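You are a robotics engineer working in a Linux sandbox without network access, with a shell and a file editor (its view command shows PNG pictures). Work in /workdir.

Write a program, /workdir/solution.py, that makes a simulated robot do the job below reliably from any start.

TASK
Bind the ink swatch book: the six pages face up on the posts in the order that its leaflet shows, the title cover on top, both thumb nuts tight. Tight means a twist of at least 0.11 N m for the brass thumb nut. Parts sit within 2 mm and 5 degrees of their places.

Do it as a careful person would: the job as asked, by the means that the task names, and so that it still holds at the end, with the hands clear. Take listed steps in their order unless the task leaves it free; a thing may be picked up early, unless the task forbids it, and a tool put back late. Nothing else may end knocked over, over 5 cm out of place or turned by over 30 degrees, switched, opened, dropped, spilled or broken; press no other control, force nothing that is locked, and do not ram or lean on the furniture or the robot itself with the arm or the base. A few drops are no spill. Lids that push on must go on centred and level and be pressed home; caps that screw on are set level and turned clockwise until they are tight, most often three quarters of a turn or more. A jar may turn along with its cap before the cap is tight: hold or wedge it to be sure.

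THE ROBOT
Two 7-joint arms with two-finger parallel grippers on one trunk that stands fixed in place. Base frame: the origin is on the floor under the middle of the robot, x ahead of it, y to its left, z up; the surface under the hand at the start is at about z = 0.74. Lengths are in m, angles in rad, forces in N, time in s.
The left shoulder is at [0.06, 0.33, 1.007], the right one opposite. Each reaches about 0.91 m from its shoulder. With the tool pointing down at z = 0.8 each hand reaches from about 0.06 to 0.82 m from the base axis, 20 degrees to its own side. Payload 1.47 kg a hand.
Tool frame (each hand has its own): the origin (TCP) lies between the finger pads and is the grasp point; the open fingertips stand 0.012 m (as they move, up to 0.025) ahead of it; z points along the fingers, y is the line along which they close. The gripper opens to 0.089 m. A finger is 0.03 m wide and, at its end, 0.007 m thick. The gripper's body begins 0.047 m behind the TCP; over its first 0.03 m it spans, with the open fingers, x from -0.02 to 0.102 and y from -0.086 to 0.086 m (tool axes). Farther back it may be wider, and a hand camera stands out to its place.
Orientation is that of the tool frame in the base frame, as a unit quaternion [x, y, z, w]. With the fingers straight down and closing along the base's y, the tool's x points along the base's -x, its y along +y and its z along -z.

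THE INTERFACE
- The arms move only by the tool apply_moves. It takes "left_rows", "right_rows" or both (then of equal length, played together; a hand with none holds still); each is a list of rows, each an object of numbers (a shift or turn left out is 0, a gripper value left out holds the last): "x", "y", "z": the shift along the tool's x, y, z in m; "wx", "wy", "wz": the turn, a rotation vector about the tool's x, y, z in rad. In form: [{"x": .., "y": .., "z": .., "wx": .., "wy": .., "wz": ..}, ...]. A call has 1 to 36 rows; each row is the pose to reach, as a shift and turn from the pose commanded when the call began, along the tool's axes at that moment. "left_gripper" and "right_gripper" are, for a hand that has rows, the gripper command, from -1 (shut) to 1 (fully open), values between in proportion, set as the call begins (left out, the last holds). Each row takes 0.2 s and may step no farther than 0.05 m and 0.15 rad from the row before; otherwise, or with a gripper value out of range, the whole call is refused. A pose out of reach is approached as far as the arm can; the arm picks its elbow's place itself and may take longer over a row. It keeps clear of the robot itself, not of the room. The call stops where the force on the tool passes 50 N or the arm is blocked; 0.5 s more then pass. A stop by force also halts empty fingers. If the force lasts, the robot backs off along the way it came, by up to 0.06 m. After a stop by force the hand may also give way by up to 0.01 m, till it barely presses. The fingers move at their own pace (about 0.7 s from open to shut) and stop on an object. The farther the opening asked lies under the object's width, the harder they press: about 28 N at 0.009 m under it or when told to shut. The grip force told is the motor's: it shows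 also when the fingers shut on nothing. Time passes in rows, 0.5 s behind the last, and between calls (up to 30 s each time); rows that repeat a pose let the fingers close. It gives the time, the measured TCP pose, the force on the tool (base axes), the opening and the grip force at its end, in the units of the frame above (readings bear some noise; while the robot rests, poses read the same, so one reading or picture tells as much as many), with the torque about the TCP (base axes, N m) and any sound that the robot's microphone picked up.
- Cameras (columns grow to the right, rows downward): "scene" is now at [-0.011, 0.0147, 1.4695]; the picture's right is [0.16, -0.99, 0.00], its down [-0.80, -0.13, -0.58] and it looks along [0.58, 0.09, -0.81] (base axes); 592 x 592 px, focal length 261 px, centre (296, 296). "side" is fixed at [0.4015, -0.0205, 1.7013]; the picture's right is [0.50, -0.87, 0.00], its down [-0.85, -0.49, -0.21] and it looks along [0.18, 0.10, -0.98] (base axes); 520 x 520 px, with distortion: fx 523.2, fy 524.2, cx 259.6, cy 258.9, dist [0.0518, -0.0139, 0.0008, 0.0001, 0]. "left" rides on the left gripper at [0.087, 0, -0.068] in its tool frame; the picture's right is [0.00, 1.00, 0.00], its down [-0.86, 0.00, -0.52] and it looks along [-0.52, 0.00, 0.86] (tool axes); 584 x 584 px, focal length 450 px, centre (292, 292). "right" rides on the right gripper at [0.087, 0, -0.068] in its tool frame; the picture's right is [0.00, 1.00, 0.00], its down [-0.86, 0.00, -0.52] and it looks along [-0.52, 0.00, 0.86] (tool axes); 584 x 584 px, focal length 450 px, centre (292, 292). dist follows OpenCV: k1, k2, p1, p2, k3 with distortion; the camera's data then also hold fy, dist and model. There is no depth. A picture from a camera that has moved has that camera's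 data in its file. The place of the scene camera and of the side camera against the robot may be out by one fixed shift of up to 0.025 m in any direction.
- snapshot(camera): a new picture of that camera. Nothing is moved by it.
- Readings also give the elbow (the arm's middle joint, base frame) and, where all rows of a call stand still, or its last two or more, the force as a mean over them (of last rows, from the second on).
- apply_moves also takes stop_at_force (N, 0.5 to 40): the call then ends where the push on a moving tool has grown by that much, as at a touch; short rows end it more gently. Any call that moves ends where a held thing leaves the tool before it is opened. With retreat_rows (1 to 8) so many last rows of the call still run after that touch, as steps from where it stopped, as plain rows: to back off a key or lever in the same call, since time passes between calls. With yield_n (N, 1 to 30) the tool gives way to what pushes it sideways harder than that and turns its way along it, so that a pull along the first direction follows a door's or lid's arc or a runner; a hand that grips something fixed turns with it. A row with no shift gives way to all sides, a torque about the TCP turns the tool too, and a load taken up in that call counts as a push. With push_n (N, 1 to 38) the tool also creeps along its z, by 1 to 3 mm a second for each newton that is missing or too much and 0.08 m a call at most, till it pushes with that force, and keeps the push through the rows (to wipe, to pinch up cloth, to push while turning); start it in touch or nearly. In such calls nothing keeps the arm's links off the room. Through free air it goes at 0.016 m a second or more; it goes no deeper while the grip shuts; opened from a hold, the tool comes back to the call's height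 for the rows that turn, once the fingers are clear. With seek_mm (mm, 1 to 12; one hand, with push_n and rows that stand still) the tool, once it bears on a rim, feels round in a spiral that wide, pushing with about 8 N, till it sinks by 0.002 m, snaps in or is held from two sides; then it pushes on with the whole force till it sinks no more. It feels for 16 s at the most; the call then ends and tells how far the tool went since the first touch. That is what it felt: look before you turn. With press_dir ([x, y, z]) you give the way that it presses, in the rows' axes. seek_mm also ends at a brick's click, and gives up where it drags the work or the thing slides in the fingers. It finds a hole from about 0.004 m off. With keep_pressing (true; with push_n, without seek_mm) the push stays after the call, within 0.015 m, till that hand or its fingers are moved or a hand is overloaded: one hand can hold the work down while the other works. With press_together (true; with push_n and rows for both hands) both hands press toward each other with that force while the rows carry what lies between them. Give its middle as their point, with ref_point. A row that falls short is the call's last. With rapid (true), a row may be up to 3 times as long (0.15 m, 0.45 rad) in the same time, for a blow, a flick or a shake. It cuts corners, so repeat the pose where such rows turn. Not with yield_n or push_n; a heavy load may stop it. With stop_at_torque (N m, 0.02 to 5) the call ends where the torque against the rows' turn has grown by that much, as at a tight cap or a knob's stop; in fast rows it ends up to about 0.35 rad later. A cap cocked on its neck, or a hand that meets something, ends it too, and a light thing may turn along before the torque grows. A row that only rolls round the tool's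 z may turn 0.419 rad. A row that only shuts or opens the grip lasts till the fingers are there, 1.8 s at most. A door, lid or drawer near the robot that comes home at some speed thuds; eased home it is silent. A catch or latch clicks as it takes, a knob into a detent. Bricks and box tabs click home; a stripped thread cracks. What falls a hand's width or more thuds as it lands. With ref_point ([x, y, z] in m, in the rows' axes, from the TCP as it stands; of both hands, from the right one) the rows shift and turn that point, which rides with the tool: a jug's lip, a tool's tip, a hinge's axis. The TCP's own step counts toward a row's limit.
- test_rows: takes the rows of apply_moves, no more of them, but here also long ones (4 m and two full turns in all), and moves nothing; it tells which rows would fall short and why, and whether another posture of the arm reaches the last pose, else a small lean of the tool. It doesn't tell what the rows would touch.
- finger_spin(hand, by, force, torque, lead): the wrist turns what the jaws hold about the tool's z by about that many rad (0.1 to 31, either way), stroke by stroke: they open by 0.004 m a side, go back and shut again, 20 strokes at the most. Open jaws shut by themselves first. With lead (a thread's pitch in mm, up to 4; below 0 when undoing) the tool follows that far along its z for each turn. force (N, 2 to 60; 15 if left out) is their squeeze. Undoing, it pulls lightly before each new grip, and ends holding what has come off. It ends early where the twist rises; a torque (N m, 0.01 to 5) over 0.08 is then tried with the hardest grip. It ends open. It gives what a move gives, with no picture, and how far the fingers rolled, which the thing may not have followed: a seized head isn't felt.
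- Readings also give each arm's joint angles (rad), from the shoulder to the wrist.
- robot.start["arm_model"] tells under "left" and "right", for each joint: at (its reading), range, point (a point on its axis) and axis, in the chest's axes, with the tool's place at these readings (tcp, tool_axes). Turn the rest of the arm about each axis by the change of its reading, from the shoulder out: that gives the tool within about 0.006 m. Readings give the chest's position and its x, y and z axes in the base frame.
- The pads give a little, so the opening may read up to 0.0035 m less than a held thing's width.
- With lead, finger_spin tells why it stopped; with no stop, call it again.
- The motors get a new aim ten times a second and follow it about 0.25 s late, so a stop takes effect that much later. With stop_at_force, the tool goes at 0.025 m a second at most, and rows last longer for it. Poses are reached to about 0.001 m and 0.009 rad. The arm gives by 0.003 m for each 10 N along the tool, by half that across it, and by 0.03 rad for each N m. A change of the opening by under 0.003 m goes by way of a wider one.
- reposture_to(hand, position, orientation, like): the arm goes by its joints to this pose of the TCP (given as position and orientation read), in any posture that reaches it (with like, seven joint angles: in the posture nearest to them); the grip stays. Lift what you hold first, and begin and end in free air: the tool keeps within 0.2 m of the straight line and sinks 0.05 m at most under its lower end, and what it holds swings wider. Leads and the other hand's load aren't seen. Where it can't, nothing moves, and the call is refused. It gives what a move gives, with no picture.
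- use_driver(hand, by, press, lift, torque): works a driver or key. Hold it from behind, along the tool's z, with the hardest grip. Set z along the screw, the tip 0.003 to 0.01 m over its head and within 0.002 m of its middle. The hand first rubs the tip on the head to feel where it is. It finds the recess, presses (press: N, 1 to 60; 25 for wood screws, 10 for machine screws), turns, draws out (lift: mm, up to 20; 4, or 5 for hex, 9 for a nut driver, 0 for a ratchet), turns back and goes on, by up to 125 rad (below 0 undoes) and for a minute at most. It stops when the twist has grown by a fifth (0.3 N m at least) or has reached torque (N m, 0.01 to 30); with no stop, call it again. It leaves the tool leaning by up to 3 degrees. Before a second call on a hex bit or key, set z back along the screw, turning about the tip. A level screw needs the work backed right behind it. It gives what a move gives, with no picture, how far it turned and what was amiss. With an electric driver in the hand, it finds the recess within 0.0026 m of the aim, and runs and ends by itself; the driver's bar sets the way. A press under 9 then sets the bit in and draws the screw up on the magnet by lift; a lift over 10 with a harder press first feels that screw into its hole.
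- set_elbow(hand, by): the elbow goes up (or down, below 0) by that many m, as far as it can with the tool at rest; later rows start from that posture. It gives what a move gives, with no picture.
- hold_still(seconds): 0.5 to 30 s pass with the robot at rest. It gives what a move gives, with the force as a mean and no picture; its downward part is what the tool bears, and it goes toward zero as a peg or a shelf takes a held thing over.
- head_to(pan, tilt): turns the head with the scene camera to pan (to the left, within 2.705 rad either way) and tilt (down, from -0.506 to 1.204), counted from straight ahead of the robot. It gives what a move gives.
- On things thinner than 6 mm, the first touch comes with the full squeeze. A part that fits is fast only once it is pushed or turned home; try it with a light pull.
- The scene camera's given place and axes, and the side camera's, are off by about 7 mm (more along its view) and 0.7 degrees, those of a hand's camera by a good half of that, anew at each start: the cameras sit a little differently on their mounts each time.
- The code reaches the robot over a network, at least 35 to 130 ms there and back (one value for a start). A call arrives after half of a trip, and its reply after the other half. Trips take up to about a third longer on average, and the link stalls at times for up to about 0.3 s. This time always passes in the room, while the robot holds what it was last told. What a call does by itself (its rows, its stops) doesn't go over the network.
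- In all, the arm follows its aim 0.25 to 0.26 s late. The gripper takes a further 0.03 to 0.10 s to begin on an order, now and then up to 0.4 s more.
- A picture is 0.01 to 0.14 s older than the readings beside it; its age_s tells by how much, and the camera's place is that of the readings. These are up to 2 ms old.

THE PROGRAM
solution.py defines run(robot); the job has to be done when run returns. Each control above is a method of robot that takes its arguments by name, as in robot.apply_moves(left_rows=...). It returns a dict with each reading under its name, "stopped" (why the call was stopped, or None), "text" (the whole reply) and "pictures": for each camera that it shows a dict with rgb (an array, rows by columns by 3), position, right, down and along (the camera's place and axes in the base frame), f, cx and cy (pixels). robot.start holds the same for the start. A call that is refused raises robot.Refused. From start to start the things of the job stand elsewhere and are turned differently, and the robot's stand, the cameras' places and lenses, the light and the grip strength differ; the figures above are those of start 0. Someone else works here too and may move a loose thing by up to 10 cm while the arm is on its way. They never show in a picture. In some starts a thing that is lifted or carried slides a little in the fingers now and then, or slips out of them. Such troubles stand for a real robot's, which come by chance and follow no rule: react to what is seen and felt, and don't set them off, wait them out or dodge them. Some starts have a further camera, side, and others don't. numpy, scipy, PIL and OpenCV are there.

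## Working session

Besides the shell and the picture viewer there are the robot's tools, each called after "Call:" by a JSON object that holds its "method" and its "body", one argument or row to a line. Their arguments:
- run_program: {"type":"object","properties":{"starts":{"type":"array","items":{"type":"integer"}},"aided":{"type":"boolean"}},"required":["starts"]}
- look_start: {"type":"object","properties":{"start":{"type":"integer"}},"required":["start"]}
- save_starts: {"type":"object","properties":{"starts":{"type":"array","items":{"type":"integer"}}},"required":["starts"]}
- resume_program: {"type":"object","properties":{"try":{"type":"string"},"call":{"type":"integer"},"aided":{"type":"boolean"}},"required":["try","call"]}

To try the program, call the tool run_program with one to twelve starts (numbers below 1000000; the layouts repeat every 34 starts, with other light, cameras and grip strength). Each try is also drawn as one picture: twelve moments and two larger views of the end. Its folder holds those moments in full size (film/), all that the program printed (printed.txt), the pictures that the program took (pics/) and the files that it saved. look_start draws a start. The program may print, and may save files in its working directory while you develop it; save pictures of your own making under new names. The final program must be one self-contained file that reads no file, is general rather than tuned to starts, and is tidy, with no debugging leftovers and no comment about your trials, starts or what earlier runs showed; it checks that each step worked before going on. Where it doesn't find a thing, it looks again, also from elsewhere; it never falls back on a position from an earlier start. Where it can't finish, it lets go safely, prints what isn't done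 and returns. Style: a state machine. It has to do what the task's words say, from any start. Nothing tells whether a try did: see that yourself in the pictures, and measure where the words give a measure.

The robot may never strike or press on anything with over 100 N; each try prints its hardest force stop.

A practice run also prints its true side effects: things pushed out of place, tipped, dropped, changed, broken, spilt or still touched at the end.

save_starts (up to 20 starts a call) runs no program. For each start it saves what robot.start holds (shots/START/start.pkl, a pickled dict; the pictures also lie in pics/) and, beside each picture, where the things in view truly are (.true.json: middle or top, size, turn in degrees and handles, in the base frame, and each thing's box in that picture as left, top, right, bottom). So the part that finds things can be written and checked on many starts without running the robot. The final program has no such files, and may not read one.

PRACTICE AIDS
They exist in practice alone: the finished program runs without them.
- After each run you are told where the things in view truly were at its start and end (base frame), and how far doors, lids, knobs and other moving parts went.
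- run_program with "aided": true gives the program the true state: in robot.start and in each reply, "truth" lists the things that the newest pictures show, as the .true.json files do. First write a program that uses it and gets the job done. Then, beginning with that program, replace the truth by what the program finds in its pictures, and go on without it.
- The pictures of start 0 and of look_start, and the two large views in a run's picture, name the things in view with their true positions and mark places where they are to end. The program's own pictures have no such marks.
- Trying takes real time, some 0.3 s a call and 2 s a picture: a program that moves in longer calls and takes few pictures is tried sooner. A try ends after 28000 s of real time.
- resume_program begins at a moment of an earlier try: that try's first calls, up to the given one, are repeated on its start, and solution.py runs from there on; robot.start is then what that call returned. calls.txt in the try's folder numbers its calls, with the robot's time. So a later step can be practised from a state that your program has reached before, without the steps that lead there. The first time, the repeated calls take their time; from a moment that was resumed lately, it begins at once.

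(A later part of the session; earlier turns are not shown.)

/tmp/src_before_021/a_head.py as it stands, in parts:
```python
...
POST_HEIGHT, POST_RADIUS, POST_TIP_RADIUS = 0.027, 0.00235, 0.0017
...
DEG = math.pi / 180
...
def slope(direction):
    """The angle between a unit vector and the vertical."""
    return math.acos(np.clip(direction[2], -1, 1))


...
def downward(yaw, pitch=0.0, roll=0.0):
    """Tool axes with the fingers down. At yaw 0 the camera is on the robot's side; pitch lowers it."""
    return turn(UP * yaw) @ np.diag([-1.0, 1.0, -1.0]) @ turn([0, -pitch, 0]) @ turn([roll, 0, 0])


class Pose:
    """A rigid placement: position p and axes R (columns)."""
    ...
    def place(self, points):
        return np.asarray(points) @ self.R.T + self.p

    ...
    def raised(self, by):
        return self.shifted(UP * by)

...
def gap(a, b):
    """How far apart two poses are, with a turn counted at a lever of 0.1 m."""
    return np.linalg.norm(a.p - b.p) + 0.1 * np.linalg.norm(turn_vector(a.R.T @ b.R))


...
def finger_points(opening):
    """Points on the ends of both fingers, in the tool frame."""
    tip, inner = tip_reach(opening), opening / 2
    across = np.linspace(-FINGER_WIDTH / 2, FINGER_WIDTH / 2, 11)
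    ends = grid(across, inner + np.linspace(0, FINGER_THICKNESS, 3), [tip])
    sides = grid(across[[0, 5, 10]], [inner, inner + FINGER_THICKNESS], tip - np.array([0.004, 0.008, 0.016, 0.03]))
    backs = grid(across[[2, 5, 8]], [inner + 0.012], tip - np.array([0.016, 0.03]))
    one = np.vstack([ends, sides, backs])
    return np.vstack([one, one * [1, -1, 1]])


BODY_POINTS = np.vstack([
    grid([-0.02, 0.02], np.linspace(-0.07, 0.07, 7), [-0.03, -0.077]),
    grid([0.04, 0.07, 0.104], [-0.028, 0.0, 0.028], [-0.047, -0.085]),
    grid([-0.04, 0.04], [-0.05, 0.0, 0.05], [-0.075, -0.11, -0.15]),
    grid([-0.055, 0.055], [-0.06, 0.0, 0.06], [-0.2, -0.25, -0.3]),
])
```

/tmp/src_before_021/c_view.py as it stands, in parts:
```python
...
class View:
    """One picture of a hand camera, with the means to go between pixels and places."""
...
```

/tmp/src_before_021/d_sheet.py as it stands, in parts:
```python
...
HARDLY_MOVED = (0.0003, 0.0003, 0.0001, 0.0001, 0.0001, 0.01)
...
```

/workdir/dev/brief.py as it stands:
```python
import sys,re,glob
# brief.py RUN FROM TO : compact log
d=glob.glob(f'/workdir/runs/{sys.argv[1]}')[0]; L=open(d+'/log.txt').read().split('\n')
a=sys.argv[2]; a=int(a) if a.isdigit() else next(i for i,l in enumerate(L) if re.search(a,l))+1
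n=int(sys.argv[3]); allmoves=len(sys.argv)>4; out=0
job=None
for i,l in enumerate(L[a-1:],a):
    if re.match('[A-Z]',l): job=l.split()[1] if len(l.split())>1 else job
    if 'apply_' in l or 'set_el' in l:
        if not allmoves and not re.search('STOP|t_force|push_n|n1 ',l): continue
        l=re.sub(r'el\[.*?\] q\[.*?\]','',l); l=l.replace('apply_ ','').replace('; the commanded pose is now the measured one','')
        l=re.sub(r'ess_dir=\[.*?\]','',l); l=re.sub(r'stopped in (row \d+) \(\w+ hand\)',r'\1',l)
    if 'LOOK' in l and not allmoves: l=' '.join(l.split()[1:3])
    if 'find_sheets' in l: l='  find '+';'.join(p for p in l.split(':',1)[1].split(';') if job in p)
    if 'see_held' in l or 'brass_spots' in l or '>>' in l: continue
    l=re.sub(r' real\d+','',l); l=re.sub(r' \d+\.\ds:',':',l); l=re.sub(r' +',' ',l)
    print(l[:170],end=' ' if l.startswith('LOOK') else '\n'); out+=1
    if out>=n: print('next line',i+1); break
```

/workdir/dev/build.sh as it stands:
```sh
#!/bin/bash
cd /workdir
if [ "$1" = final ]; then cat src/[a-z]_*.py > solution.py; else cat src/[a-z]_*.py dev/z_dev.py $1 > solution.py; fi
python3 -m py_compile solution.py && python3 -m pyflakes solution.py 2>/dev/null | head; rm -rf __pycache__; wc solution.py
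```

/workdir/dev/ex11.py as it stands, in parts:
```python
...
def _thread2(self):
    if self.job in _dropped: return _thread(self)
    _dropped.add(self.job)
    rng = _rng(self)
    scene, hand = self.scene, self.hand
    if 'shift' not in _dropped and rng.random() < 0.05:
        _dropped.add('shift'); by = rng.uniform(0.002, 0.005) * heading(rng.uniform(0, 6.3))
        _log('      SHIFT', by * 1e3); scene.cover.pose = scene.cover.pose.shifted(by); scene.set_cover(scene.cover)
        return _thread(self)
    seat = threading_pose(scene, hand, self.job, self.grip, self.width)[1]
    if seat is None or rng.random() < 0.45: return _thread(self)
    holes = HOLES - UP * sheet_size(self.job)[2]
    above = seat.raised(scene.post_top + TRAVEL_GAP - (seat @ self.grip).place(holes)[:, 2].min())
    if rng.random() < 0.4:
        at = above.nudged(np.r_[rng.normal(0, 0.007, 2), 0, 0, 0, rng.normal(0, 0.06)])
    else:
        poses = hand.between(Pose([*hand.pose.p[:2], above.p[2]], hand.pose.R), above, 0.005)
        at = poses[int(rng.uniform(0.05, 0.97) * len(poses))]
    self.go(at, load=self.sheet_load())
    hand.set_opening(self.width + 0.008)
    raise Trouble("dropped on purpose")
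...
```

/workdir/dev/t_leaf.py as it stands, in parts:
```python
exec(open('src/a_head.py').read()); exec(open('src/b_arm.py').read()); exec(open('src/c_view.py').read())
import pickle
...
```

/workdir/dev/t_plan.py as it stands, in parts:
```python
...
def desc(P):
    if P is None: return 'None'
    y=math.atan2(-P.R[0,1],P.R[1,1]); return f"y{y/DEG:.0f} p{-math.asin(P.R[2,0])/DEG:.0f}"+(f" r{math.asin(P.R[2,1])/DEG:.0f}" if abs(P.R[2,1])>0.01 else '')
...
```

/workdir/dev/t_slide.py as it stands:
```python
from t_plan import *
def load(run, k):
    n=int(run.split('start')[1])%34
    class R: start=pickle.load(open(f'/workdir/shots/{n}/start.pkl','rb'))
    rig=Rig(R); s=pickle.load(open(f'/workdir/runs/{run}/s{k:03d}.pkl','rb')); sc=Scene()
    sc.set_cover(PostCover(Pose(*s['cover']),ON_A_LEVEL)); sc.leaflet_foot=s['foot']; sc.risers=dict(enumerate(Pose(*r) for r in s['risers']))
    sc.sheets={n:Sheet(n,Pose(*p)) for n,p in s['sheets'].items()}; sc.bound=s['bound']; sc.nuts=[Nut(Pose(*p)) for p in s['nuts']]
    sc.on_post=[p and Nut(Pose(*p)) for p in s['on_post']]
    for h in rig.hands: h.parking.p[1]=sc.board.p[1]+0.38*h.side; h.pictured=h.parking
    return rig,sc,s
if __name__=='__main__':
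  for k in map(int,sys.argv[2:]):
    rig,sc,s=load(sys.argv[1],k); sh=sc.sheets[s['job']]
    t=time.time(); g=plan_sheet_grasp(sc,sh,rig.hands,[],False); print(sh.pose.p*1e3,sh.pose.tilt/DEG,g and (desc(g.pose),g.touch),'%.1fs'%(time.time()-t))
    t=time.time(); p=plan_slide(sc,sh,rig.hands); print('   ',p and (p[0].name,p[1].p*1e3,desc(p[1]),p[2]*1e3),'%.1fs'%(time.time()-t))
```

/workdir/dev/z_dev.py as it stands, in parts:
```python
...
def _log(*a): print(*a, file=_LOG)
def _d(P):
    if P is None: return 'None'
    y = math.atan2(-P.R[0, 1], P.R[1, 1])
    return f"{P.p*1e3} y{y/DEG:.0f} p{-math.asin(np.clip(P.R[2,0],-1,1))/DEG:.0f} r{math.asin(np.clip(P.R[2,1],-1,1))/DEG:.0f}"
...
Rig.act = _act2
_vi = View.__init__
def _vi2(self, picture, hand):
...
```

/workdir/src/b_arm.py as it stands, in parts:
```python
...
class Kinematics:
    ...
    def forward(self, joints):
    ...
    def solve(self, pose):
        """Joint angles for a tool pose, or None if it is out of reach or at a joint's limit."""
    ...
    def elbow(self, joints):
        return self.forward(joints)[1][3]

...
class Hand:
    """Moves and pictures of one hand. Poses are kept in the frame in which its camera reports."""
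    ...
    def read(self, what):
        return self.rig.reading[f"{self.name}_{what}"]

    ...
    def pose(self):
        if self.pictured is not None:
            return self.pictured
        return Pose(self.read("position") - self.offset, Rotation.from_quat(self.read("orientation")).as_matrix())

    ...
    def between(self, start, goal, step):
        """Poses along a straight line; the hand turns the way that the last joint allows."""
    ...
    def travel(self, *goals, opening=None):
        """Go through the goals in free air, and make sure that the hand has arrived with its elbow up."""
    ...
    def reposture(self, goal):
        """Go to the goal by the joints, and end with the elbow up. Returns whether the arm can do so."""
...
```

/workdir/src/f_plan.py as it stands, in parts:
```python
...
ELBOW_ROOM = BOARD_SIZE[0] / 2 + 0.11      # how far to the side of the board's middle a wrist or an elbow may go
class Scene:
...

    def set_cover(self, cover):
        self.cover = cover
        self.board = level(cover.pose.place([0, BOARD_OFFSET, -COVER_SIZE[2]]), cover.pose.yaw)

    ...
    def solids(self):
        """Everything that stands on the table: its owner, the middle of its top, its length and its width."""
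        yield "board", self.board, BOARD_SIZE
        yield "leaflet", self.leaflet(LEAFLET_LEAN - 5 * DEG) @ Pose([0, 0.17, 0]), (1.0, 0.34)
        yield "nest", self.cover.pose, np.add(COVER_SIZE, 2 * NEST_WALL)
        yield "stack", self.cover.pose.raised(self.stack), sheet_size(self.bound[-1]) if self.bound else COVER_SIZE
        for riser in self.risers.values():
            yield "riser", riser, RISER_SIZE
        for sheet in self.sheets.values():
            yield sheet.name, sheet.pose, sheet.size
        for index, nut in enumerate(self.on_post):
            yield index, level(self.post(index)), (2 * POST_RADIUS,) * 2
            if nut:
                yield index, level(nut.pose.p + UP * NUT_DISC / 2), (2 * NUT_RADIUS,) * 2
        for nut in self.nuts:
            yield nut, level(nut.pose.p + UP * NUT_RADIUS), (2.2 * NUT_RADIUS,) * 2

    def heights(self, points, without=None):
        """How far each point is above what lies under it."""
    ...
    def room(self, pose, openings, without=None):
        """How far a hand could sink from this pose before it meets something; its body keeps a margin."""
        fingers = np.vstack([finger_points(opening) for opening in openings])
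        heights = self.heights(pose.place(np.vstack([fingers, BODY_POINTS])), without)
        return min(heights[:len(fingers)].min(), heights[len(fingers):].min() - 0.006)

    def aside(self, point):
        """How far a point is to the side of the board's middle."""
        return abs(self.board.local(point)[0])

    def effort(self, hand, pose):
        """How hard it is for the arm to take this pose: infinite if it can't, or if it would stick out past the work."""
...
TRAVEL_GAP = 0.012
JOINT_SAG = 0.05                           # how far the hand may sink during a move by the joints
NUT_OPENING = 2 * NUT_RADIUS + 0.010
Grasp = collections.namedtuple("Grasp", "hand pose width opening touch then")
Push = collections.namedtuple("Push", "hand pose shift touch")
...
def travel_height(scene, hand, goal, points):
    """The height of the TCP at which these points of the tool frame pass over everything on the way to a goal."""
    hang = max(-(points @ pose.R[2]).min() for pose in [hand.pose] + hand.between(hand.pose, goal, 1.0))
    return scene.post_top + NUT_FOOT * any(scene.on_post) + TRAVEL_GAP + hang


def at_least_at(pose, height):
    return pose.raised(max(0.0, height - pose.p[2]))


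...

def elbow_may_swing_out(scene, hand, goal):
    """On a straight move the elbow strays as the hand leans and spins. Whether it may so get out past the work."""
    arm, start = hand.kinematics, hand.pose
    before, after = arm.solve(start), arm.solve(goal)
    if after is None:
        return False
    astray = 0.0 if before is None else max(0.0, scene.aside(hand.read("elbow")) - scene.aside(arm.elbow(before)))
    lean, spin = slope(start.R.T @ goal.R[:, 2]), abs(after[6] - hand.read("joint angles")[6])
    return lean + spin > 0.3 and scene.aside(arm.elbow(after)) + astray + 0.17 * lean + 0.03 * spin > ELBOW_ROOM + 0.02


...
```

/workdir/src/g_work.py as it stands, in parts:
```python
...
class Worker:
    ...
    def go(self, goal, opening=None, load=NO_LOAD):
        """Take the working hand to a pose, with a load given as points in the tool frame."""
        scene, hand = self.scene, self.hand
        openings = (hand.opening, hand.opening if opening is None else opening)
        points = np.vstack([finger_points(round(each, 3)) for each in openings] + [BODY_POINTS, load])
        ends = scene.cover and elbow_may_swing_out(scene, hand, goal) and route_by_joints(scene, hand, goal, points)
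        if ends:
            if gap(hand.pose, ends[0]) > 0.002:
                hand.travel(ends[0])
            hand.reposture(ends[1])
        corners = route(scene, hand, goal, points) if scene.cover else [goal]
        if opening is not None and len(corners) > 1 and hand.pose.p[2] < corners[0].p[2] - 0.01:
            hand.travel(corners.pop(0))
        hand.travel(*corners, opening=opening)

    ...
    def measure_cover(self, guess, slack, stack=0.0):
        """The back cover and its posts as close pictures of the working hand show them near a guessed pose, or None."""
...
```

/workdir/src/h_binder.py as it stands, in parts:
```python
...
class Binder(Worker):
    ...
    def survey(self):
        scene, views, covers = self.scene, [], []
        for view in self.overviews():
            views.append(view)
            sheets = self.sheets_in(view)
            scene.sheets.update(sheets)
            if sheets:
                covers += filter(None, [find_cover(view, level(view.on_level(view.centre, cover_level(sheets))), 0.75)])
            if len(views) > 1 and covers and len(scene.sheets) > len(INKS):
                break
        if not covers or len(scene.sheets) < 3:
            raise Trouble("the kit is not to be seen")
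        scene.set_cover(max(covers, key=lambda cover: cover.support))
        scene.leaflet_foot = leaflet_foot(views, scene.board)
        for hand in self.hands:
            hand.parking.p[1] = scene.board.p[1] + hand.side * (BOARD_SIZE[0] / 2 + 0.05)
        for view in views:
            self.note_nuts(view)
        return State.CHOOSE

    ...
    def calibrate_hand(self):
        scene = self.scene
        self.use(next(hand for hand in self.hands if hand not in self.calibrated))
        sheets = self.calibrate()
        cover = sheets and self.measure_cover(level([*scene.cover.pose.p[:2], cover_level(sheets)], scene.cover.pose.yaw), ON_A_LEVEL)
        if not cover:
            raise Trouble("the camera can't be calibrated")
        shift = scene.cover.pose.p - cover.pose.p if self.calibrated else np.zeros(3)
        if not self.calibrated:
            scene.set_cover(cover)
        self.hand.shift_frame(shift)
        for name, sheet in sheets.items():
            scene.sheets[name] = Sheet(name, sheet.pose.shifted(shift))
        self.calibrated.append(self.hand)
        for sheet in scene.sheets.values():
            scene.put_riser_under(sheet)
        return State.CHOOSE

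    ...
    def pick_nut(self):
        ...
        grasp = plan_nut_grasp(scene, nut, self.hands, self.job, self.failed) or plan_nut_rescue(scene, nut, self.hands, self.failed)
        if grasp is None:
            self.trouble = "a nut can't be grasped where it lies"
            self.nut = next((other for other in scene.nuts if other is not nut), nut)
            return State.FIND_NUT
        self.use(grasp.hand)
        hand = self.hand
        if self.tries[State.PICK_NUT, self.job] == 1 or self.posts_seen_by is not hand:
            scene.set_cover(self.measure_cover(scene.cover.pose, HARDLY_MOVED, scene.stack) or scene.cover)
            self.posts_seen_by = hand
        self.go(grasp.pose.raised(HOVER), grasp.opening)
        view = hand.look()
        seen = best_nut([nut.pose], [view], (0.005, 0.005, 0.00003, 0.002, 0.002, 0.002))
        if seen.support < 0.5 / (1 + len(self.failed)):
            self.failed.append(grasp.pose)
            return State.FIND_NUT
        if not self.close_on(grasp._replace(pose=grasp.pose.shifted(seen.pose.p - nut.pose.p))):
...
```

```bash
cd /workdir && for s in 290 274 301 286 293; do echo $s; grep -n "measure_cover\|^FIND_POSTS\|SHIFT" runs/021_start$s/log.txt | cut -c1-130; done; python3 dev/brief.py 021_start290 'FIND_POSTS black' 30 | cut -c1-170
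```

```text
290
43:      measure_cover: [600.8  69.9 756. ] yaw-90.0 tilt0.0 s0.96 T[600.  70. 767.] yaw-90.0 tilt0
72:      measure_cover: [600.3  69.6 755.2] yaw-89.9 tilt0.0 s0.94 T[600.  70. 767.] yaw-90.0 tilt0
88:      SHIFT [ 2.7 -0.6  0. ]
207:FIND_POSTS black t128 c105 real207
213:      measure_cover: [601.2  70.2 755.7] yaw-89.9 tilt0.0 s0.87 T[601.  70. 767.] yaw-90.0 tilt0
487:FIND_POSTS teal t288 c251 real443
493:      measure_cover: [601.   70.9 755.7] yaw-90.0 tilt0.0 s0.92 T[600.  71. 767.] yaw-90.0 tilt0
719:      measure_cover: [600.6  70.6 755.8] yaw-89.8 tilt0.0 s0.98 T[600.  71. 767.] yaw-90.0 tilt0
761:      measure_cover: [600.7  70.7 755.8] yaw-90.2 tilt0.0 s0.89 T[600.  71. 767.] yaw-90.0 tilt0
916:      measure_cover: [600.7  69.7 755.8] yaw-89.4 tilt0.0 s0.90 T[600.  70. 767.] yaw-90.0 tilt0
1030:      measure_cover: [600.4  69.6 755.8] yaw-88.9 tilt0.0 s0.94 T[600.  70. 767.] yaw-90.0 tilt0
1071:      measure_cover: [600.7  69.5 755.8] yaw-89.0 tilt0.0 s0.99 T[600.  70. 767.] yaw-90.0 tilt0
274
44:      measure_cover: [600.2  70.6 755.4] yaw-89.9 tilt0.0 s0.95 T[600.  70. 767.] yaw-90.0 tilt0
72:      measure_cover: [600.9  70.2 754.8] yaw-90.0 tilt0.0 s0.97 T[600.  70. 767.] yaw-90.0 tilt0
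203:      SHIFT [2.  0.9 0. ]
294:FIND_POSTS blue t221 c152 real338
300:      measure_cover: [600.8  71.3 755.4] yaw-90.0 tilt0.0 s0.89 T[601.  71. 767.] yaw-90.0 tilt0
513:      measure_cover: [600.6  71.3 755.4] yaw-89.8 tilt0.0 s0.93 T[600.  71. 767.] yaw-90.0 tilt0
551:      measure_cover: [600.4  71.  755.4] yaw-90.0 tilt0.0 s0.99 T[600.  71. 767.] yaw-90.0 tilt0
590:      measure_cover: [600.4  71.3 755.4] yaw-90.1 tilt0.0 s0.90 T[600.  71. 767.] yaw-90.0 tilt0
664:      measure_cover: [600.5  70.5 755.5] yaw-89.7 tilt0.0 s0.84 T[600.  70. 767.] yaw-90.0 tilt0
734:      measure_cover: [600.4  70.3 755.5] yaw-89.5 tilt0.0 s0.96 T[600.  70. 767.] yaw-90.0 tilt0
773:      measure_cover: [599.9  70.4 755.5] yaw-88.8 tilt0.0 s0.91 T[600.  70. 767.] yaw-90.0 tilt0
301
43:      measure_cover: [700.1  69.5 756. ] yaw-89.9 tilt0.0 s0.93 T[700.  70. 767.] yaw-90.0 tilt0
71:      measure_cover: [698.9  69.7 754.5] yaw-90.0 tilt0.0 s0.89 T[700.  70. 767.] yaw-90.0 tilt0
87:      SHIFT [-4.6 -0.7  0. ]
202:FIND_POSTS black t140 c102 real219
208:      measure_cover: [700.8  69.9 755.3] yaw-90.0 tilt0.0 s0.90 T[701.  70. 767.] yaw-90.0 tilt0
589:FIND_POSTS title t482 c308 real660
595:      measure_cover: [700.   69.3 755.4] yaw-89.7 tilt0.0 s0.93 T[700.  70. 767.] yaw-90.0 tilt0
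626:      measure_cover: [700.5  69.5 755.4] yaw-89.9 tilt0.0 s0.96 T[700.  70. 767.] yaw-90.0 tilt0
667:      measure_cover: [700.1  69.2 755.4] yaw-89.8 tilt0.0 s0.92 T[700.  70. 767.] yaw-90.0 tilt0
808:      measure_cover: [700.2  68.9 755.4] yaw-89.6 tilt0.0 s0.85 T[700.  69. 767.] yaw-90.0 tilt0
885:      measure_cover: [700.2  68.7 755.5] yaw-89.2 tilt0.0 s0.95 T[700.  69. 767.] yaw-90.0 tilt0
286
43:      measure_cover: [549.3  69.8 755.9] yaw-90.1 tilt0.0 s0.92 T[550.  70. 767.] yaw-90.0 tilt0
71:      measure_cover: [549.3  71.  754.2] yaw-90.0 tilt0.0 s0.97 T[550.  70. 767.] yaw-90.0 tilt0
808:FIND_POSTS title t831 c430 real1321
813:      measure_cover: [552.8  69.6 755.9] yaw-90.2 tilt0.0 s0.94 T[553.  70. 767.] yaw-90.0 tilt0
873:      measure_cover: [552.7  69.2 756. ] yaw-90.4 tilt0.0 s0.91 T[553.  70. 767.] yaw-90.0 tilt0
911:      measure_cover: [552.4  69.3 756. ] yaw-90.4 tilt0.0 s0.95 T[553.  70. 767.] yaw-90.0 tilt0
986:      measure_cover: [552.7  69.6 755.9] yaw-90.2 tilt0.0 s0.71 T[553.  70. 767.] yaw-90.0 tilt0
1086:      measure_cover: [552.9  69.4 756. ] yaw-90.1 tilt0.0 s0.89 T[554.  69. 767.] yaw-90.0 tilt0
293
43:      measure_cover: [599.9  70.3 755.4] yaw-89.9 tilt0.0 s0.94 T[600.  70. 767.] yaw-90.0 tilt0
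71:      measure_cover: [600.6  70.3 755. ] yaw-90.0 tilt0.0 s0.89 T[600.  70. 767.] yaw-90.0 tilt0
308:FIND_POSTS teal t249 c162 real352
314:      measure_cover: [600.3  70.9 755.5] yaw-90.1 tilt0.0 s0.93 T[600.  71. 767.] yaw-90.0 tilt0
650:      measure_cover: [602.4  69.2 755.4] yaw-90.0 tilt0.0 s0.69 T[603.  69. 767.] yaw-90.0 tilt0
692:      measure_cover: [602.5  69.2 755.5] yaw-89.8 tilt0.0 s0.94 T[603.  69. 767.] yaw-90.0 tilt0
807:      measure_cover: [602.6  68.7 755.5] yaw-89.6 tilt0.0 s0.94 T[603.  69. 767.] yaw-90.0 tilt0
848:      measure_cover: [602.4  69.  755.5] yaw-89.5 tilt0.0 s0.97 T[603.  69. 767.] yaw-90.0 tilt0
886:      measure_cover: [602.6  68.7 755.5] yaw-89.6 tilt0.0 s0.86 T[603.  69. 767.] yaw-90.0 tilt0
FIND_POSTS black t128 c105
LOOK v44 LOOK v45  find_cover: [601.3 70.3 755.6] yaw-89.9 tilt0.0 s0.92
 measure_cover: [601.2 70.2 755.7] yaw-89.9 tilt0.0 s0.87 T[601. 70. 767.] yaw-90.0 tilt0
FIND_SHEET black t135 c109
LOOK v46  find black [ 592.8 -130.8 763.5] yaw3.1 tilt0.8 s0.97
 find 
PICK_SHEET black t138 c112
 plan_sheet_grasp: right [ 592.8 -130.8 777.4] y-177 p-0 r0 open64 touchFalse then [601.2 70.2 779.7] y90 p-0 r0
LOOK v47  refit_sheet: black [ 593. -130.6 763.6] yaw3.2 tilt0.1 s0.93/1.00 T[ 593. -131. 761.] yaw3.0 tilt0
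 plan_sheet_grasp: right [ 593. -130.6 777.5] y-177 p-0 r0 open64 touchFalse then [601.2 70.2 779.7] y90 p-0 r0
 c116 t144 r n10 [ 592.3 -128.5 777. ] y-177 p-0 r-0 o64.0 g0 F[-0.6 -0.7 0.6] t_force=3.5 
 c117 t145 r n1 [ 592.2 -128.5 777.2] y-177 p-0 r-0 o52.0 g27 F[-0.4 -0.3 0.1] gripper=-0.1 
LOOK v48  refit_sheet: black [ 595.3 -127.9 795.3] yaw3.9 tilt0.2 s0.91/0.82 T[ 595. -128. 793.] yaw4.0 tilt0
THREAD_SHEET black t146 c119
LOOK v49  refit_sheet: black [599.6 70. 794.4] yaw-90.0 tilt0.1 s0.91/0.82 T[599. 71. 792.] yaw-90.0 tilt0
LOOK v50  refit_sheet: black [601. 71. 789.1] yaw-89.9 tilt0.4 s0.92/0.82 T[600. 72. 787.] yaw-90.0 tilt0
LOOK v51  refit_sheet: black [601.2 70.3 788. ] yaw-89.9 tilt0.2 s0.92/0.82 T[601. 71. 785.] yaw-90.0 tilt0
 c126 t154 r n18 [601.3 71.2 796.5] y89 p0 r-0 o52.0 g27 F[ 0. -0.3 -0.5] t_force=3.5 STOP row 8: the force on the tool changed by as much as was asked; the commanded pos
BACK_OFF black t154 c126
LOOK v52  refit_sheet: black [601.5 71.2 794.7] yaw-89.9 tilt0.3 s0.93/0.82 T[601. 72. 792.] yaw-90.0 tilt0
THREAD_SHEET black t156 c128
next line 253
```

```bash
cd /workdir && cat src/d_sheet.py
```

```text
# ---------------------------------------------------------------- the sheets, the posts and the leaflet
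ON_A_LEVEL = (0.02, 0.02, 0.02, 0.0005, 0.0005, 0.3)
SHIFTED = (0.003, 0.003, 0.0001, 0.0001, 0.0001, 0.03)
HARDLY_MOVED = (0.0003, 0.0003, 0.0001, 0.0001, 0.0001, 0.01)
ANYHOW = (0.02, 0.02, 0.02, 0.2, 0.2, 0.3)
PATTERN_STEP = 0.0015
CLEARLY_SEEN = 0.74                        # the share of a part's edges that must be found to be sure of it


def hue_and_saturation(rgb):
    hsv = cv2.cvtColor(np.asarray(rgb, np.float32).reshape(-1, 1, 3), cv2.COLOR_RGB2HSV).reshape(np.shape(rgb))
    return hsv[..., 0], hsv[..., 1]


def nearest_ink(rgb):
    """For colours under white light: indexes into INKS, and whether a colour is near enough to its ink."""
    hue, saturation = hue_and_saturation(rgb)
    off = np.abs((hue[..., None] - np.array(INK_HUES) + 180) % 360 - 180)
    grey = saturation < 0.33
    return np.where(grey, len(INK_HUES), off.argmin(axis=-1)), grey | (off.min(axis=-1) < 24)


class Sheet(Part):
    """A page or the title cover. Its origin is the middle of its printed face, its holes lie toward +y."""

    def __init__(self, name, pose, slack=ANYHOW):
        super().__init__(pose, slack)
        self.name = name
        self.size = sheet_size(name)
        self.face = ring_edges(HOLES[0], HOLE_RADIUS, 14, DARKER, HOLE) + ring_edges(HOLES[1], HOLE_RADIUS, 14, DARKER, HOLE)
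        for box in [LABEL] if name == TITLE else SWATCHES:
            self.face += box_edges(*box[:4], BRIGHTER, PRINT)
        x, y = self.size[0] / 2, self.size[1] / 2
        self.outline = box_edges(-x, -y, x, y, DIFFERENT, OUTLINE, corner=0.005)

    def edges(self, eye):
        return self.face + self.outline.silhouette(eye, self.size[2])

    def colour(self, view, x0, y0, x1, y1):
        points = self.pose.place(grid(np.linspace(x0, x1, 9)[2:-2], np.linspace(y0, y1, 9)[2:-2], [0]))
        points = points[view.shows(points)]
        return np.median(sample(view.rgb, view.pixels(points)), axis=0) if len(points) else None

    def read_name(self, view):
        """What this sheet is by its colour, with the palest swatch as the measure of white; None if that is unclear."""
        if self.name == TITLE:
            return TITLE
        ground, pale = self.colour(view, -0.04, 0.002, 0.04, 0.026), self.colour(view, *SWATCHES[-1][:4])
        if ground is None or pale is None:
            return None
        tint = SWATCHES[-1][4]
        index, near = nearest_ink(ground / np.maximum((pale - (1 - tint) * ground) / tint, 1))
        return INKS[index] if near else None


def refit_sheet(name, guess, views, in_view=0.55):
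    """The sheet as the pictures show it near a guessed pose, with at least that share of it in view, or None."""
    best = None
    starts = [np.zeros(6)] + [sign * step for step in np.diag([0.005, 0.005, 0.005, 0.25, 0.2, 0.1]) for sign in (1, -1)]
    for tried, start in enumerate(starts):
        sheet = Sheet(name, guess)
        sheet.pose = (best.pose if best and best.support > 0.7 else guess) @ Pose(start[:3], turn(start[3:]))
        span = 0.004 * views[0].focal[0] / np.linalg.norm(guess.p - views[0].camera.p)
        fit([sheet], views, (max(span, 4), max(0.6 * span, 3), max(0.35 * span, 2), 2, 2))
        if best is None or sheet.support > best.support:
            best = sheet
        if best.support > 0.88 or (best.support < 0.25 and tried == 2):
            break
    return best if best.support > 0.6 and best.seen > in_view else None


def find_sheets(view, planes, extent, names=(*INKS, TITLE)):
    """The sheets that a picture shows at about the height and the slant of any of these planes, by name."""
    image = blur(np.log(view.rgb.min(axis=2) + 20), 0.0006 * view.focal[0] / np.linalg.norm(planes[0].p - view.camera.p))
    kinds = [(INKS[0], 8, paint((0.0, -0.024, 0.047, 0.011), PATTERN_STEP, SWATCHES))] * any(name in INKS for name in names)
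    kinds += [(TITLE, 4, paint((-0.046, -0.026, 0.046, 0.012), PATTERN_STEP, [(*LABEL, 1.0)]))] * (TITLE in names)
    sheets = {}
    for plane, (kind, most, (pattern, middle)) in itertools.product(planes, kinds):
        for pose in match_pattern(view, image, plane, extent, pattern, PATTERN_STEP, 0.6, most):
            guess = Pose(view.on_level(view.pixels(pose.place(-middle)), plane.p[2]), pose.R)
            sheet = refit_sheet(kind, guess, [view])
            name = sheet and sheet.support > CLEARLY_SEEN and sheet.read_name(view)
            if name in names and (name not in sheets or sheet.support > sheets[name].support):
                sheet.name, sheets[name] = name, sheet
    return sheets


class PostCover(Part):
    """The back cover in its nest, with a stack of some height on it. Its frame is like a sheet's."""

    def __init__(self, pose, slack, stack=0.0, bare=(True, True)):
        super().__init__(pose, slack)
        self.stack, self.holes = stack, HOLES[list(bare)]
        x, y = COVER_SIZE[0] / 2, COVER_SIZE[1] / 2
        self.outline = box_edges(-x, -y, x, y, DIFFERENT, OUTLINE, corner=NEST_ARM - NEST_WALL + 0.002)

    def edges(self, eye):
        edges = self.outline.silhouette(eye, COVER_SIZE[2])
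        if self.stack:
            edges = edges[edges.facing(eye)]
        for hole in self.holes:
            foot = hole + UP * self.stack
            tip = ring_edges(hole + UP * POST_HEIGHT, POST_TIP_RADIUS, 12, DIFFERENT, METAL)
            edges += wall_edges(foot + UP * 0.001, POST_HEIGHT - self.stack - 0.003, POST_RADIUS, eye, DIFFERENT, METAL)
            edges += tip[~tip.facing(eye)]
            if not self.stack:
                base = ring_edges(foot, POST_RADIUS, 12, DARKER, METAL)
                edges += base[base.facing(eye)]
        return edges


def refit_cover(guess, views, slack, stack, bare=(True, True)):
    """The best fit of the back cover and its posts near a guessed pose."""
    best = None
    for shift in [np.zeros(3), *0.003 * ring(6), *0.006 * ring(12)]:
        cover = PostCover(guess, slack, stack, bare)
        cover.pose = guess.shifted(shift)
        fit([cover], views, (5, 3, 2, 2))
        if best is None or cover.support > best.support + 0.03:
            best = cover
        if best.support > 0.88:
            break
    return best


def cover_level(sheets):
    """How high the back cover's face is, judged by sheets of which most lie on risers."""
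    return np.median([sheet.pose.p[2] - sheet.size[2] for sheet in sheets.values()]) - RISER_SIZE[2] + COVER_SIZE[2]


def find_cover(view, plane, extent):
    """The back cover with its posts as a picture shows it, or None."""
    x, y = COVER_SIZE[0] / 2, COVER_SIZE[1] / 2
    boxes = [(-x, -y, x, y, 1.0)]
    for sx, sy in itertools.product((-1, 1), repeat=2):
        xs, ys = (sorted(s * (v + NEST_WALL - np.array([0, NEST_ARM]))) for s, v in ((sx, x), (sy, y)))
        boxes.append((xs[0], ys[0], xs[1], ys[1], 1.0))
    pattern, middle = paint((-0.068, -0.05, 0.068, 0.05), 0.002, boxes)
    covers = [PostCover(pose @ Pose(-middle), (0.02, 0.02, 0.001, 0.001, 0.001, 0.3))
              for pose in match_pattern(view, view.warmth, plane, extent, pattern, 0.002, 0.7, 4)]
    for cover in covers:
        fit([cover], [view], (5, 3, 2, 2))
    return max((cover for cover in covers if cover.support > 0.78 and cover.seen > 0.9), key=lambda c: c.support, default=None)


def read_leaflet(view, plane):
    """The inks in the order of the leaflet's steps, or None. Each step shows its new page as a patch of full colour."""
    size, step = (760, 280), 0.001
    flat, clear = view.flatten(view.rgb, plane, size, step), view.flatten(view.clear, plane, size, step) > 0
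    brightness = flat.min(axis=2)
    if clear.mean() < 0.3:
        return None
    flat /= np.median(flat[clear & (brightness > np.percentile(brightness[clear], 85))], axis=0)
    index, near = nearest_ink(flat)
    full = clear & near & np.where(index == len(INK_HUES), flat.max(axis=2) < 0.42, flat.min(axis=2) < 0.42)
    patches = []
    for k in range(len(INKS)):
        mask = cv2.morphologyEx((full & (index == k)).astype(np.uint8), cv2.MORPH_CLOSE, np.ones((3, 3), np.uint8))
        share = blur(cv2.erode(mask, np.ones((7, 7), np.uint8)).astype(np.float32), 9)
        patches.append((share.max(), *np.unravel_index(share.argmax(), share.shape)))
    strength, up, right = np.array(patches).T
    if strength.min() < max(0.2, 0.55 * np.median(strength)):
        return None
    downward_order = np.argsort(-up)
    row = np.empty(len(INKS))
    row[downward_order] = np.r_[0, np.cumsum(-np.diff(up[downward_order]) * step > 0.035)]
    return [INKS[k] for k in np.lexsort((right, row))]


def leaflet_foot(views, board):
    """How far from the board's middle, toward its far side, the leaflet's paper first shows on the table."""
    near, step, size = BOARD_SIZE[1] / 2 + 0.008, 0.002, (330, 100)
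    strip = board @ Pose([0, near + size[1] * step / 2, -BOARD_SIZE[2]])
    firsts = []
    for view in views:
        clear, warmth = view.flatten(view.clear, strip, size, step) > 0, view.flatten(view.warmth, strip, size, step)
        if clear[:3].sum() > 150:
            paper = (clear & (warmth < np.median(warmth[:3][clear[:3]]) - 0.2)).astype(np.uint8)
            ends = cv2.erode(paper, np.ones((3, 15), np.uint8)).any(axis=1) | ~clear.any(axis=1)
            firsts.append(np.argmax(np.r_[ends, True]))
    return near + (min(firsts, default=6) - 2) * step
```

```bash
cd /workdir && python3 - <<'E'
def sub(f,a,b):
    s=open(f).read(); assert s.count(a)==1,(f,a,s.count(a)); open(f,'w').write(s.replace(a,b))
sub('src/a_head.py',"tip - np.array([0.004, 0.008, 0.016, 0.03]))\n    backs","tip - np.array([0.004, 0.008, 0.016, 0.023, 0.03]))\n    backs")
sub('src/f_plan.py',"(2 * POST_RADIUS,) * 2","(2 * POST_RADIUS + 0.004,) * 2")
sub('src/f_plan.py','''    def set_cover(self, cover):
        self.cover = cover
''','''    def set_board(self, cover):
        """Place the board by the back cover in its nest."""
        self.cover = cover
''')
s=open('src/h_binder.py').read()
s=s.replace("scene.set_cover(max(","scene.set_board(max(").replace('''        if not self.calibrated:
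            scene.set_cover(cover)''','''        if not self.calibrated:
            scene.set_board(cover)''').replace("        scene.set_cover(cover)\n","        scene.cover = cover\n").replace("scene.set_cover(self.measure_cover(scene.cover.pose, HARDLY_MOVED, scene.stack) or scene.cover)","scene.cover = self.measure_cover(scene.cover.pose, HARDLY_MOVED, scene.stack) or scene.cover")
assert 'set_cover' not in s
open('src/h_binder.py','w').write(s)
s=open('src/f_plan.py').read()
i=s.index('def elbow_may_swing_out')
s=s[:i]+'''def elbow_may_stray(scene, hand, goal):
    """On a straight move the elbow strays as the hand leans and spins. Whether it may go far, or out past the work."""
    arm, start, joints = hand.kinematics, hand.pose, hand.read("joint angles")
    before, after = arm.solve(start), arm.solve(goal)
    if after is None:
        return False
    astray = 0.0 if before is None else max(0.0, scene.aside(hand.read("elbow")) - scene.aside(arm.elbow(before)))
    lean, spin = slope(start.R.T @ goal.R[:, 2]), abs(after[6] - joints[6])
    farthest = scene.aside(arm.elbow(after)) + astray + 0.17 * lean + 0.03 * spin
    return lean + spin > 0.3 and (lean > MOST_LEAN or abs(joints[2]) > 1.2 or farthest > ELBOW_ROOM + 0.02)


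def route_by_joints(scene, hand, goal, points):
    """Stops from over the hand to over the goal, between which moves by the joints pass over everything; or none."""
    arm, height = hand.kinematics, travel_height(scene, hand, goal, points)
    legs = 1 + int(slope(hand.pose.R.T @ goal.R[:, 2]) / MOST_LEAN)
    for higher in JOINT_SAG * np.arange(1, 4):
        first = at_least_at(hand.pose, height + higher)
        line = [first] + hand.between(first, at_least_at(goal, height + higher), 0.01)
        stops = [line[round(share * (len(line) - 1))] for share in np.linspace(0, 1, legs + 1)]
        postures = [arm.solve(stop) for stop in stops]
        if any(posture is None for posture in postures):
            break
        states = [[first.p[2] - hand.pose.p[2], *hand.read("joint angles")]] + [[0.0, *posture] for posture in postures[1:]]
        poses = [arm.forward(joints)[0].raised(rise) for a, b in zip(states, states[1:]) for rise, *joints in np.linspace(a, b, 20)]
        if min(scene.heights(pose.place(points)).min() for pose in poses) > 2 * TRAVEL_GAP:
            return stops
    return []
'''
s=s.replace('''during a move by the joints
''','''during a move by the joints
MOST_LEAN = 45 * DEG                       # by which the hand may lean in one move
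''')
open('src/f_plan.py','w').write(s)
sub('src/g_work.py','''        ends = scene.cover and elbow_may_swing_out(scene, hand, goal) and route_by_joints(scene, hand, goal, points)
        if ends:
            if gap(hand.pose, ends[0]) > 0.002:
                hand.travel(ends[0])
            hand.reposture(ends[1])
''','''        stops = route_by_joints(scene, hand, goal, points) if scene.cover and elbow_may_stray(scene, hand, goal) else []
        if stops and gap(hand.pose, stops[0]) > 0.002:
            hand.travel(stops[0])
        for stop in stops[1:]:
            hand.reposture(stop)
''')
sub('dev/t_slide.py','sc.set_cover(','sc.set_board(')
sub('dev/ex11.py','; scene.set_cover(scene.cover)','')
sub('dev/z_dev.py','''_vi = View.__init__''','''_rep = Hand.reposture
def _rep2(self, goal):
    r = _rep(self, goal)
    if not r: _log('      REFUSED reposture', _d(goal))
    return r
Hand.reposture = _rep2
_rbj = route_by_joints
def route_by_joints(scene, hand, goal, points):
    r = _rbj(scene, hand, goal, points)
    if not r: _log('      NOJOINTROUTE', _d(hand.pose), '->', _d(goal))
    return r
_vi = View.__init__''')
E
head -12 dev/t_plan.py; grep -h "repost" runs/021_start295/log.txt | cut -c1-150 | head -30
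```

```text
from off import *
import json
def truth_of(n):
    th={}
    for f in glob.glob(f'/workdir/shots/{n}/pics/*.true.json'):
        for t in json.load(open(f))['things']: th[(t['name'],tuple(t['centre']))]=t
    return list(th.values())
def make(n):
    class R: start=pickle.load(open(f'/workdir/shots/{n}/start.pkl','rb'))
    rig=Rig(R); th=truth_of(n); sc=Scene()
    S=true_sheets(th); g=[s for s in S if s.name=='title'][0].pose.p-[0.11,0.08,0]
    sc.set_cover(PostCover(level([g[0],g[1],0.755],-math.pi/2),ON_A_LEVEL)); sc.leaflet_foot=0.125+0.03
    c1 t4 repost l n0 [ 645.2  200.  1105.9] y-180 p-18 r-0 o88.9 g0 F[0.1 0.  0.9] el[ 15.8  30.7 128.8] q[0.2 0.2 0.  0.3]  
    c2 t8 repost r n0 [ 644.7 -199.8 1106.5] y180 p-18 r-0 o88.7 g0 F[-0.2 -0.8  0.2] el[ 15.9 -30.1 128.8] q[ 0.3  0.2 -0.1  0.3]  
    c27 t55 repost r n0 [ 638.1 -132.8  881.2] y-180 p-15 r-0 o88.7 g0 F[ 0.5 -0.1 -0.1] el[ 21.2 -27.6 125.8] q[0.3 0.4 0.  0.5]  
    c32 t62 repost r n0 [ 642.3 -250.3  873.9] y-90 p-28 r0 o88.7 g0 F[ 0.3 -0.6 -0.7] el[ 25.  -33.9 123.8] q[-0.   0.5  0.  -1.9]  
    c35 t74 repost r n0 [626.5  58.7 873. ] y90 p-0 r-15 o88.7 g0 F[-0.1  0.5 -0.2] el[ 24.2 -19.4 120.1] q[ 0.7  0.7 -0.   2.3]  
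    c59 t125 repost r n0 [ 559.8 -312.7  969.8] y180 p-0 r0 o88.7 g0 F[-0.3  0.1 -0.2] el[ 14.2 -32.8 129.2] q[0.  0.1 0.  0. ]  
    c123 t244 repost r n0 [ 560.1 -313.   969.7] y-180 p-0 r0 o88.8 g0 F[ 0.7  0.5 -0.2] el[ 14.1 -32.6 129.3] q[ 0.1  0.1 -0.1  0. ]  
    c268 t485 repost r n0 [519.4 -36.9 927.6] y-150 p-70 r-0 o88.8 g0 F[0.  0.  0.5] el[ 18.4 -24.2 126.4] q[ 0.6  0.4  0.  -0. ]  
    c278 t502 repost r n0 [ 509.2 -132.4  898.2] y134 p-0 r-32 o19.3 g28 F[ 0.3 -1.1 -0.5] el[  9.2 -31.  130. ] q[ 0.2 -0.   0.3  0.5]  
    c279 t504 repost r n0 [ 505.2 -189.1  878.1] y90 p15 r-0 o19.3 g28 F[ 0.8 -0.1 -0.3] el[ 13.1 -31.9 129.5] q[0.1 0.1 0.2 1.5]  
    c292 t532 repost r n0 [ 503.6 -151.4  893.6] y89 p-70 r0 o88.6 g0 F[-0.1  0.7  0.5] el[ 23.  -15.6 118.1] q[ 0.8  0.8 -0.   2.5]  
    c304 t546 repost r n0 [ 537.3 -116.   877.1] y60 p-0 r-0 o27.6 g0 F[ 0.6 -0.3 -1.2] el[ 17.8 -27.6 127.5] q[0.4 0.3 0.  2.5]  
    c308 t551 repost r n0 [ 519.9 -115.3  949. ] y180 p-25 r0 o88.3 g0 F[-0.6  0.3  0.2] el[  8.4 -31.4 130.2] q[ 0.4 -0.1  0.1  0.8]  
    c311 t555 repost r n0 [ 514.3 -158.5  870.4] y60 p0 r0 o88.3 g0 F[-0.2 -0.7 -0.3] el[ 15.4 -29.4 128.5] q[0.3 0.2 0.  2.5]  
    c319 t580 repost r n0 [ 503.6 -142.8  892.1] y120 p-70 r0 o88.3 g0 F[0.8 0.6 0.1] el[ 17.7 -19.6 124.4] q[0.8 0.5 0.  2.5]  
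    c328 t592 repost r n0 [ 504.6 -188.5  882.3] y90 p15 r0 o20.0 g27 F[-0.5 -0.5 -0.8] el[ 13.2 -31.2 129.7] q[ 0.3  0.1 -0.1  1.5]  
    c354 t637 repost r n0 [ 504.7 -170.8  878. ] y60 p-0 r-0 o31.6 g0 F[ 0.3 -0.2 -0.4] el[ 14.6 -30.1 129.4] q[ 0.4  0.1 -0.   2.4]  
    c377 t674 repost r n0 [ 559.  -313.6  970.4] y180 p-0 r-0 o31.5 g0 F[-0.5 -0.3  0.9] el[ 14.4 -32.5 129.4] q[ 0.1  0.1 -0.1  0. ]  
    c404 t866 repost r n0 [626.5  58.3 878.5] y90 p0 r-15 o88.4 g0 F[-0.2 -0.2 -0.7] el[ 23.7 -19.6 120.2] q[ 0.6  0.7 -0.   2.3]  
    c410 t875 repost r n0 [ 522.8 -201.1  933.1] y-165 p-65 r0 o88.4 g0 F[0.  0.  0.1] el[ 14.7 -30.4 129.1] q[ 0.3  0.1 -0.  -0. ]  
    c445 t935 repost r n0 [ 505.9 -171.8  885.1] y60 p-0 r-0 o32.9 g0 F[ 0.1 -0.1  0.1] el[ 14.2 -29.9 129.5] q[0.3 0.1 0.  2.4]  
    c463 t965 repost r n0 [ 518.1 -153.7  879.3] y60 p0 r0 o27.8 g0 F[-0.9 -1.1 -0.8] el[ 15.5 -29.3 128.6] q[0.3 0.2 0.  2.5]  
    c471 t984 repost r n0 [ 497.7 -126.7  898.4] y129 p-70 r0 o88.2 g0 F[-0.7  0.8  0. ] el[ 16.2 -20.6 126. ] q[0.9 0.4 0.  2.5]  
    c480 t996 repost r n0 [668.2  13.6 887.9] y105 p20 r-0 o19.8 g28 F[ 0.1  0.9 -0.4] el[ 29.4 -22.9 115.8] q[0.4 0.9 0.  1.6]  
    c498 t1030 repost r n0 [ 502.  -177.2  883.5] y60 p0 r0 o19.8 g28 F[ 0.5 -0.4 -0.5] el[ 13.9 -30.2 129.2] q[ 0.4  0.1 -0.   2.4]  
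```

```bash
cd /workdir && sed -i 's/sc.set_cover(/sc.set_board(/' dev/*.py && head -8 dev/off.py && dev/build.sh dev/ex11.py && cat > dev/t_joint.py <<'E'
from t_slide import *
rng=np.random.default_rng(0)
for run,k in (('021_start295',275),('021_start284',250),('021_start289',None)):
    if k is None: k=int(sorted(glob.glob(f'/workdir/runs/{run}/s*.pkl'))[-20][-7:-4])
    rig,sc,s=load(run,k)
    for hand in rig.hands:
        def rnd():
            while True:
                P=Pose(sc.board.place([rng.uniform(-.3,.3),rng.uniform(-.2,.13),0.05]),downward(rng.uniform(0,6.3),rng.choice([-70,-60,-40,0,0,15])*DEG))
                if sc.effort(hand,P)<1.5 and sc.room(P,(0.03,))>0.01: return P
        n=bad=0; sags=[]; els=[]; devs=[]; why=[]
        while n<150:
            A,B=rnd(),rnd(); j=hand.kinematics.solve(A); hand.pictured=A
            rig.reading={**rig.reading,f'{hand.name}_joint angles':j,f'{hand.name}_elbow':hand.kinematics.elbow(j)}
            if not elbow_may_stray(sc,hand,B): continue
            n+=1; pts=np.vstack([finger_points(0.03),BODY_POINTS]); st=route_by_joints(sc,hand,B,pts)
            if not st: bad+=1; why.append((desc(A),A.p.round(2),desc(B),B.p.round(2))); continue
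            for a,b in zip(st,st[1:]):
                J=np.linspace(hand.kinematics.solve(a),hand.kinematics.solve(b),15); P=np.array([hand.kinematics.forward(q)[0].p for q in J])
                sags.append(min(a.p[2],b.p[2])-P[:,2].min()); els.append(max(sc.aside(hand.kinematics.elbow(q)) for q in J)); devs.append(np.linalg.norm(P-np.linspace(a.p,b.p,15),axis=1).max())
        print(run,hand.name,'none',bad,'/',n,'sag',np.percentile(sags,[50,90,99,100]).round(3),'el',np.max(els).round(3),'dev',np.percentile(devs,[50,99,100]).round(3))
        for w in why[:3]: print('   ',*w)
E
cd dev && python3 t_joint.py
```

```text
import sys,glob,pickle,time,os
sys.path.insert(0,'/workdir/dev')
from data import *
for f in sorted(glob.glob('/workdir/src/[a-z]_*.py')): exec(compile(open(f).read(),f,'exec'))
np.set_printoptions(precision=2,suppress=True,linewidth=220)
class FakeHand:
    def __init__(s,name):
        s.name=name; s.mount_error=Pose(np.zeros(3)); s.frame_error=np.zeros(3); s.white_balance=np.ones(3,np.float32); s.opening=0.089
  2333  13993 119141 solution.py
021_start295 left none 11 / 150 sag [0.01 0.01 0.04 0.08] el 0.343 dev [0.01 0.08 0.12]
    y149 p-40 [0.58 0.03 0.8 ] y-124 p-70 [0.51 0.15 0.8 ]
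    y167 p-0 [ 0.66 -0.07  0.8 ] y-109 p-60 [0.72 0.23 0.8 ]
    y-155 p15 [0.71 0.21 0.8 ] y128 p-40 [0.56 0.09 0.8 ]
021_start295 right none 10 / 150 sag [0.01 0.02 0.05 0.08] el 0.411 dev [0.02 0.08 0.16]
    y-132 p-70 [ 0.77 -0.1   0.8 ] y58 p15 [0.75 0.02 0.8 ]
    y13 p15 [0.5 0.1 0.8] y68 p-40 [ 0.63 -0.17  0.8 ]
    y46 p-0 [ 0.76 -0.16  0.8 ] y-55 p15 [ 0.71 -0.11  0.8 ]
021_start284 left none 3 / 150 sag [0.01 0.02 0.04 0.06] el 0.389 dev [0.02 0.1  0.14]
    y-58 p-70 [0.45 0.09 0.8 ] y-32 p15 [0.47 0.16 0.8 ]
    y-165 p-40 [0.41 0.21 0.8 ] y-112 p15 [ 0.68 -0.05  0.8 ]
    y59 p-70 [ 0.42 -0.16  0.8 ] y-27 p-0 [ 0.58 -0.17  0.8 ]
021_start284 right none 6 / 150 sag [0.01 0.02 0.06 0.07] el 0.361 dev [0.02 0.11 0.14]
    y-47 p-40 [ 0.66 -0.13  0.8 ] y50 p-40 [ 0.54 -0.22  0.8 ]
    y-27 p-40 [ 0.62 -0.22  0.8 ] y15 p15 [0.45 0.11 0.8 ]
    y-137 p15 [0.6  0.04 0.8 ] y163 p-40 [ 0.56 -0.18  0.8 ]
021_start289 left none 2 / 150 sag [0.01 0.02 0.06 0.08] el 0.317 dev [0.02 0.1  0.12]
    y-35 p15 [0.42 0.31 0.8 ] y-149 p-70 [ 0.53 -0.03  0.8 ]
    y-180 p-60 [0.63 0.26 0.8 ] y-49 p15 [0.63 0.03 0.8 ]
021_start289 right none 9 / 150 sag [0.01 0.02 0.06 0.08] el 0.444 dev [0.02 0.11 0.11]
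    y140 p-0 [0.47 0.25 0.8 ] y3 p-70 [ 0.45 -0.12  0.8 ]
    y140 p-0 [0.54 0.2  0.8 ] y-42 p-60 [0.48 0.09 0.8 ]
    y76 p-0 [ 0.61 -0.08  0.8 ] y-162 p-60 [ 0.46 -0.13  0.8 ]
```

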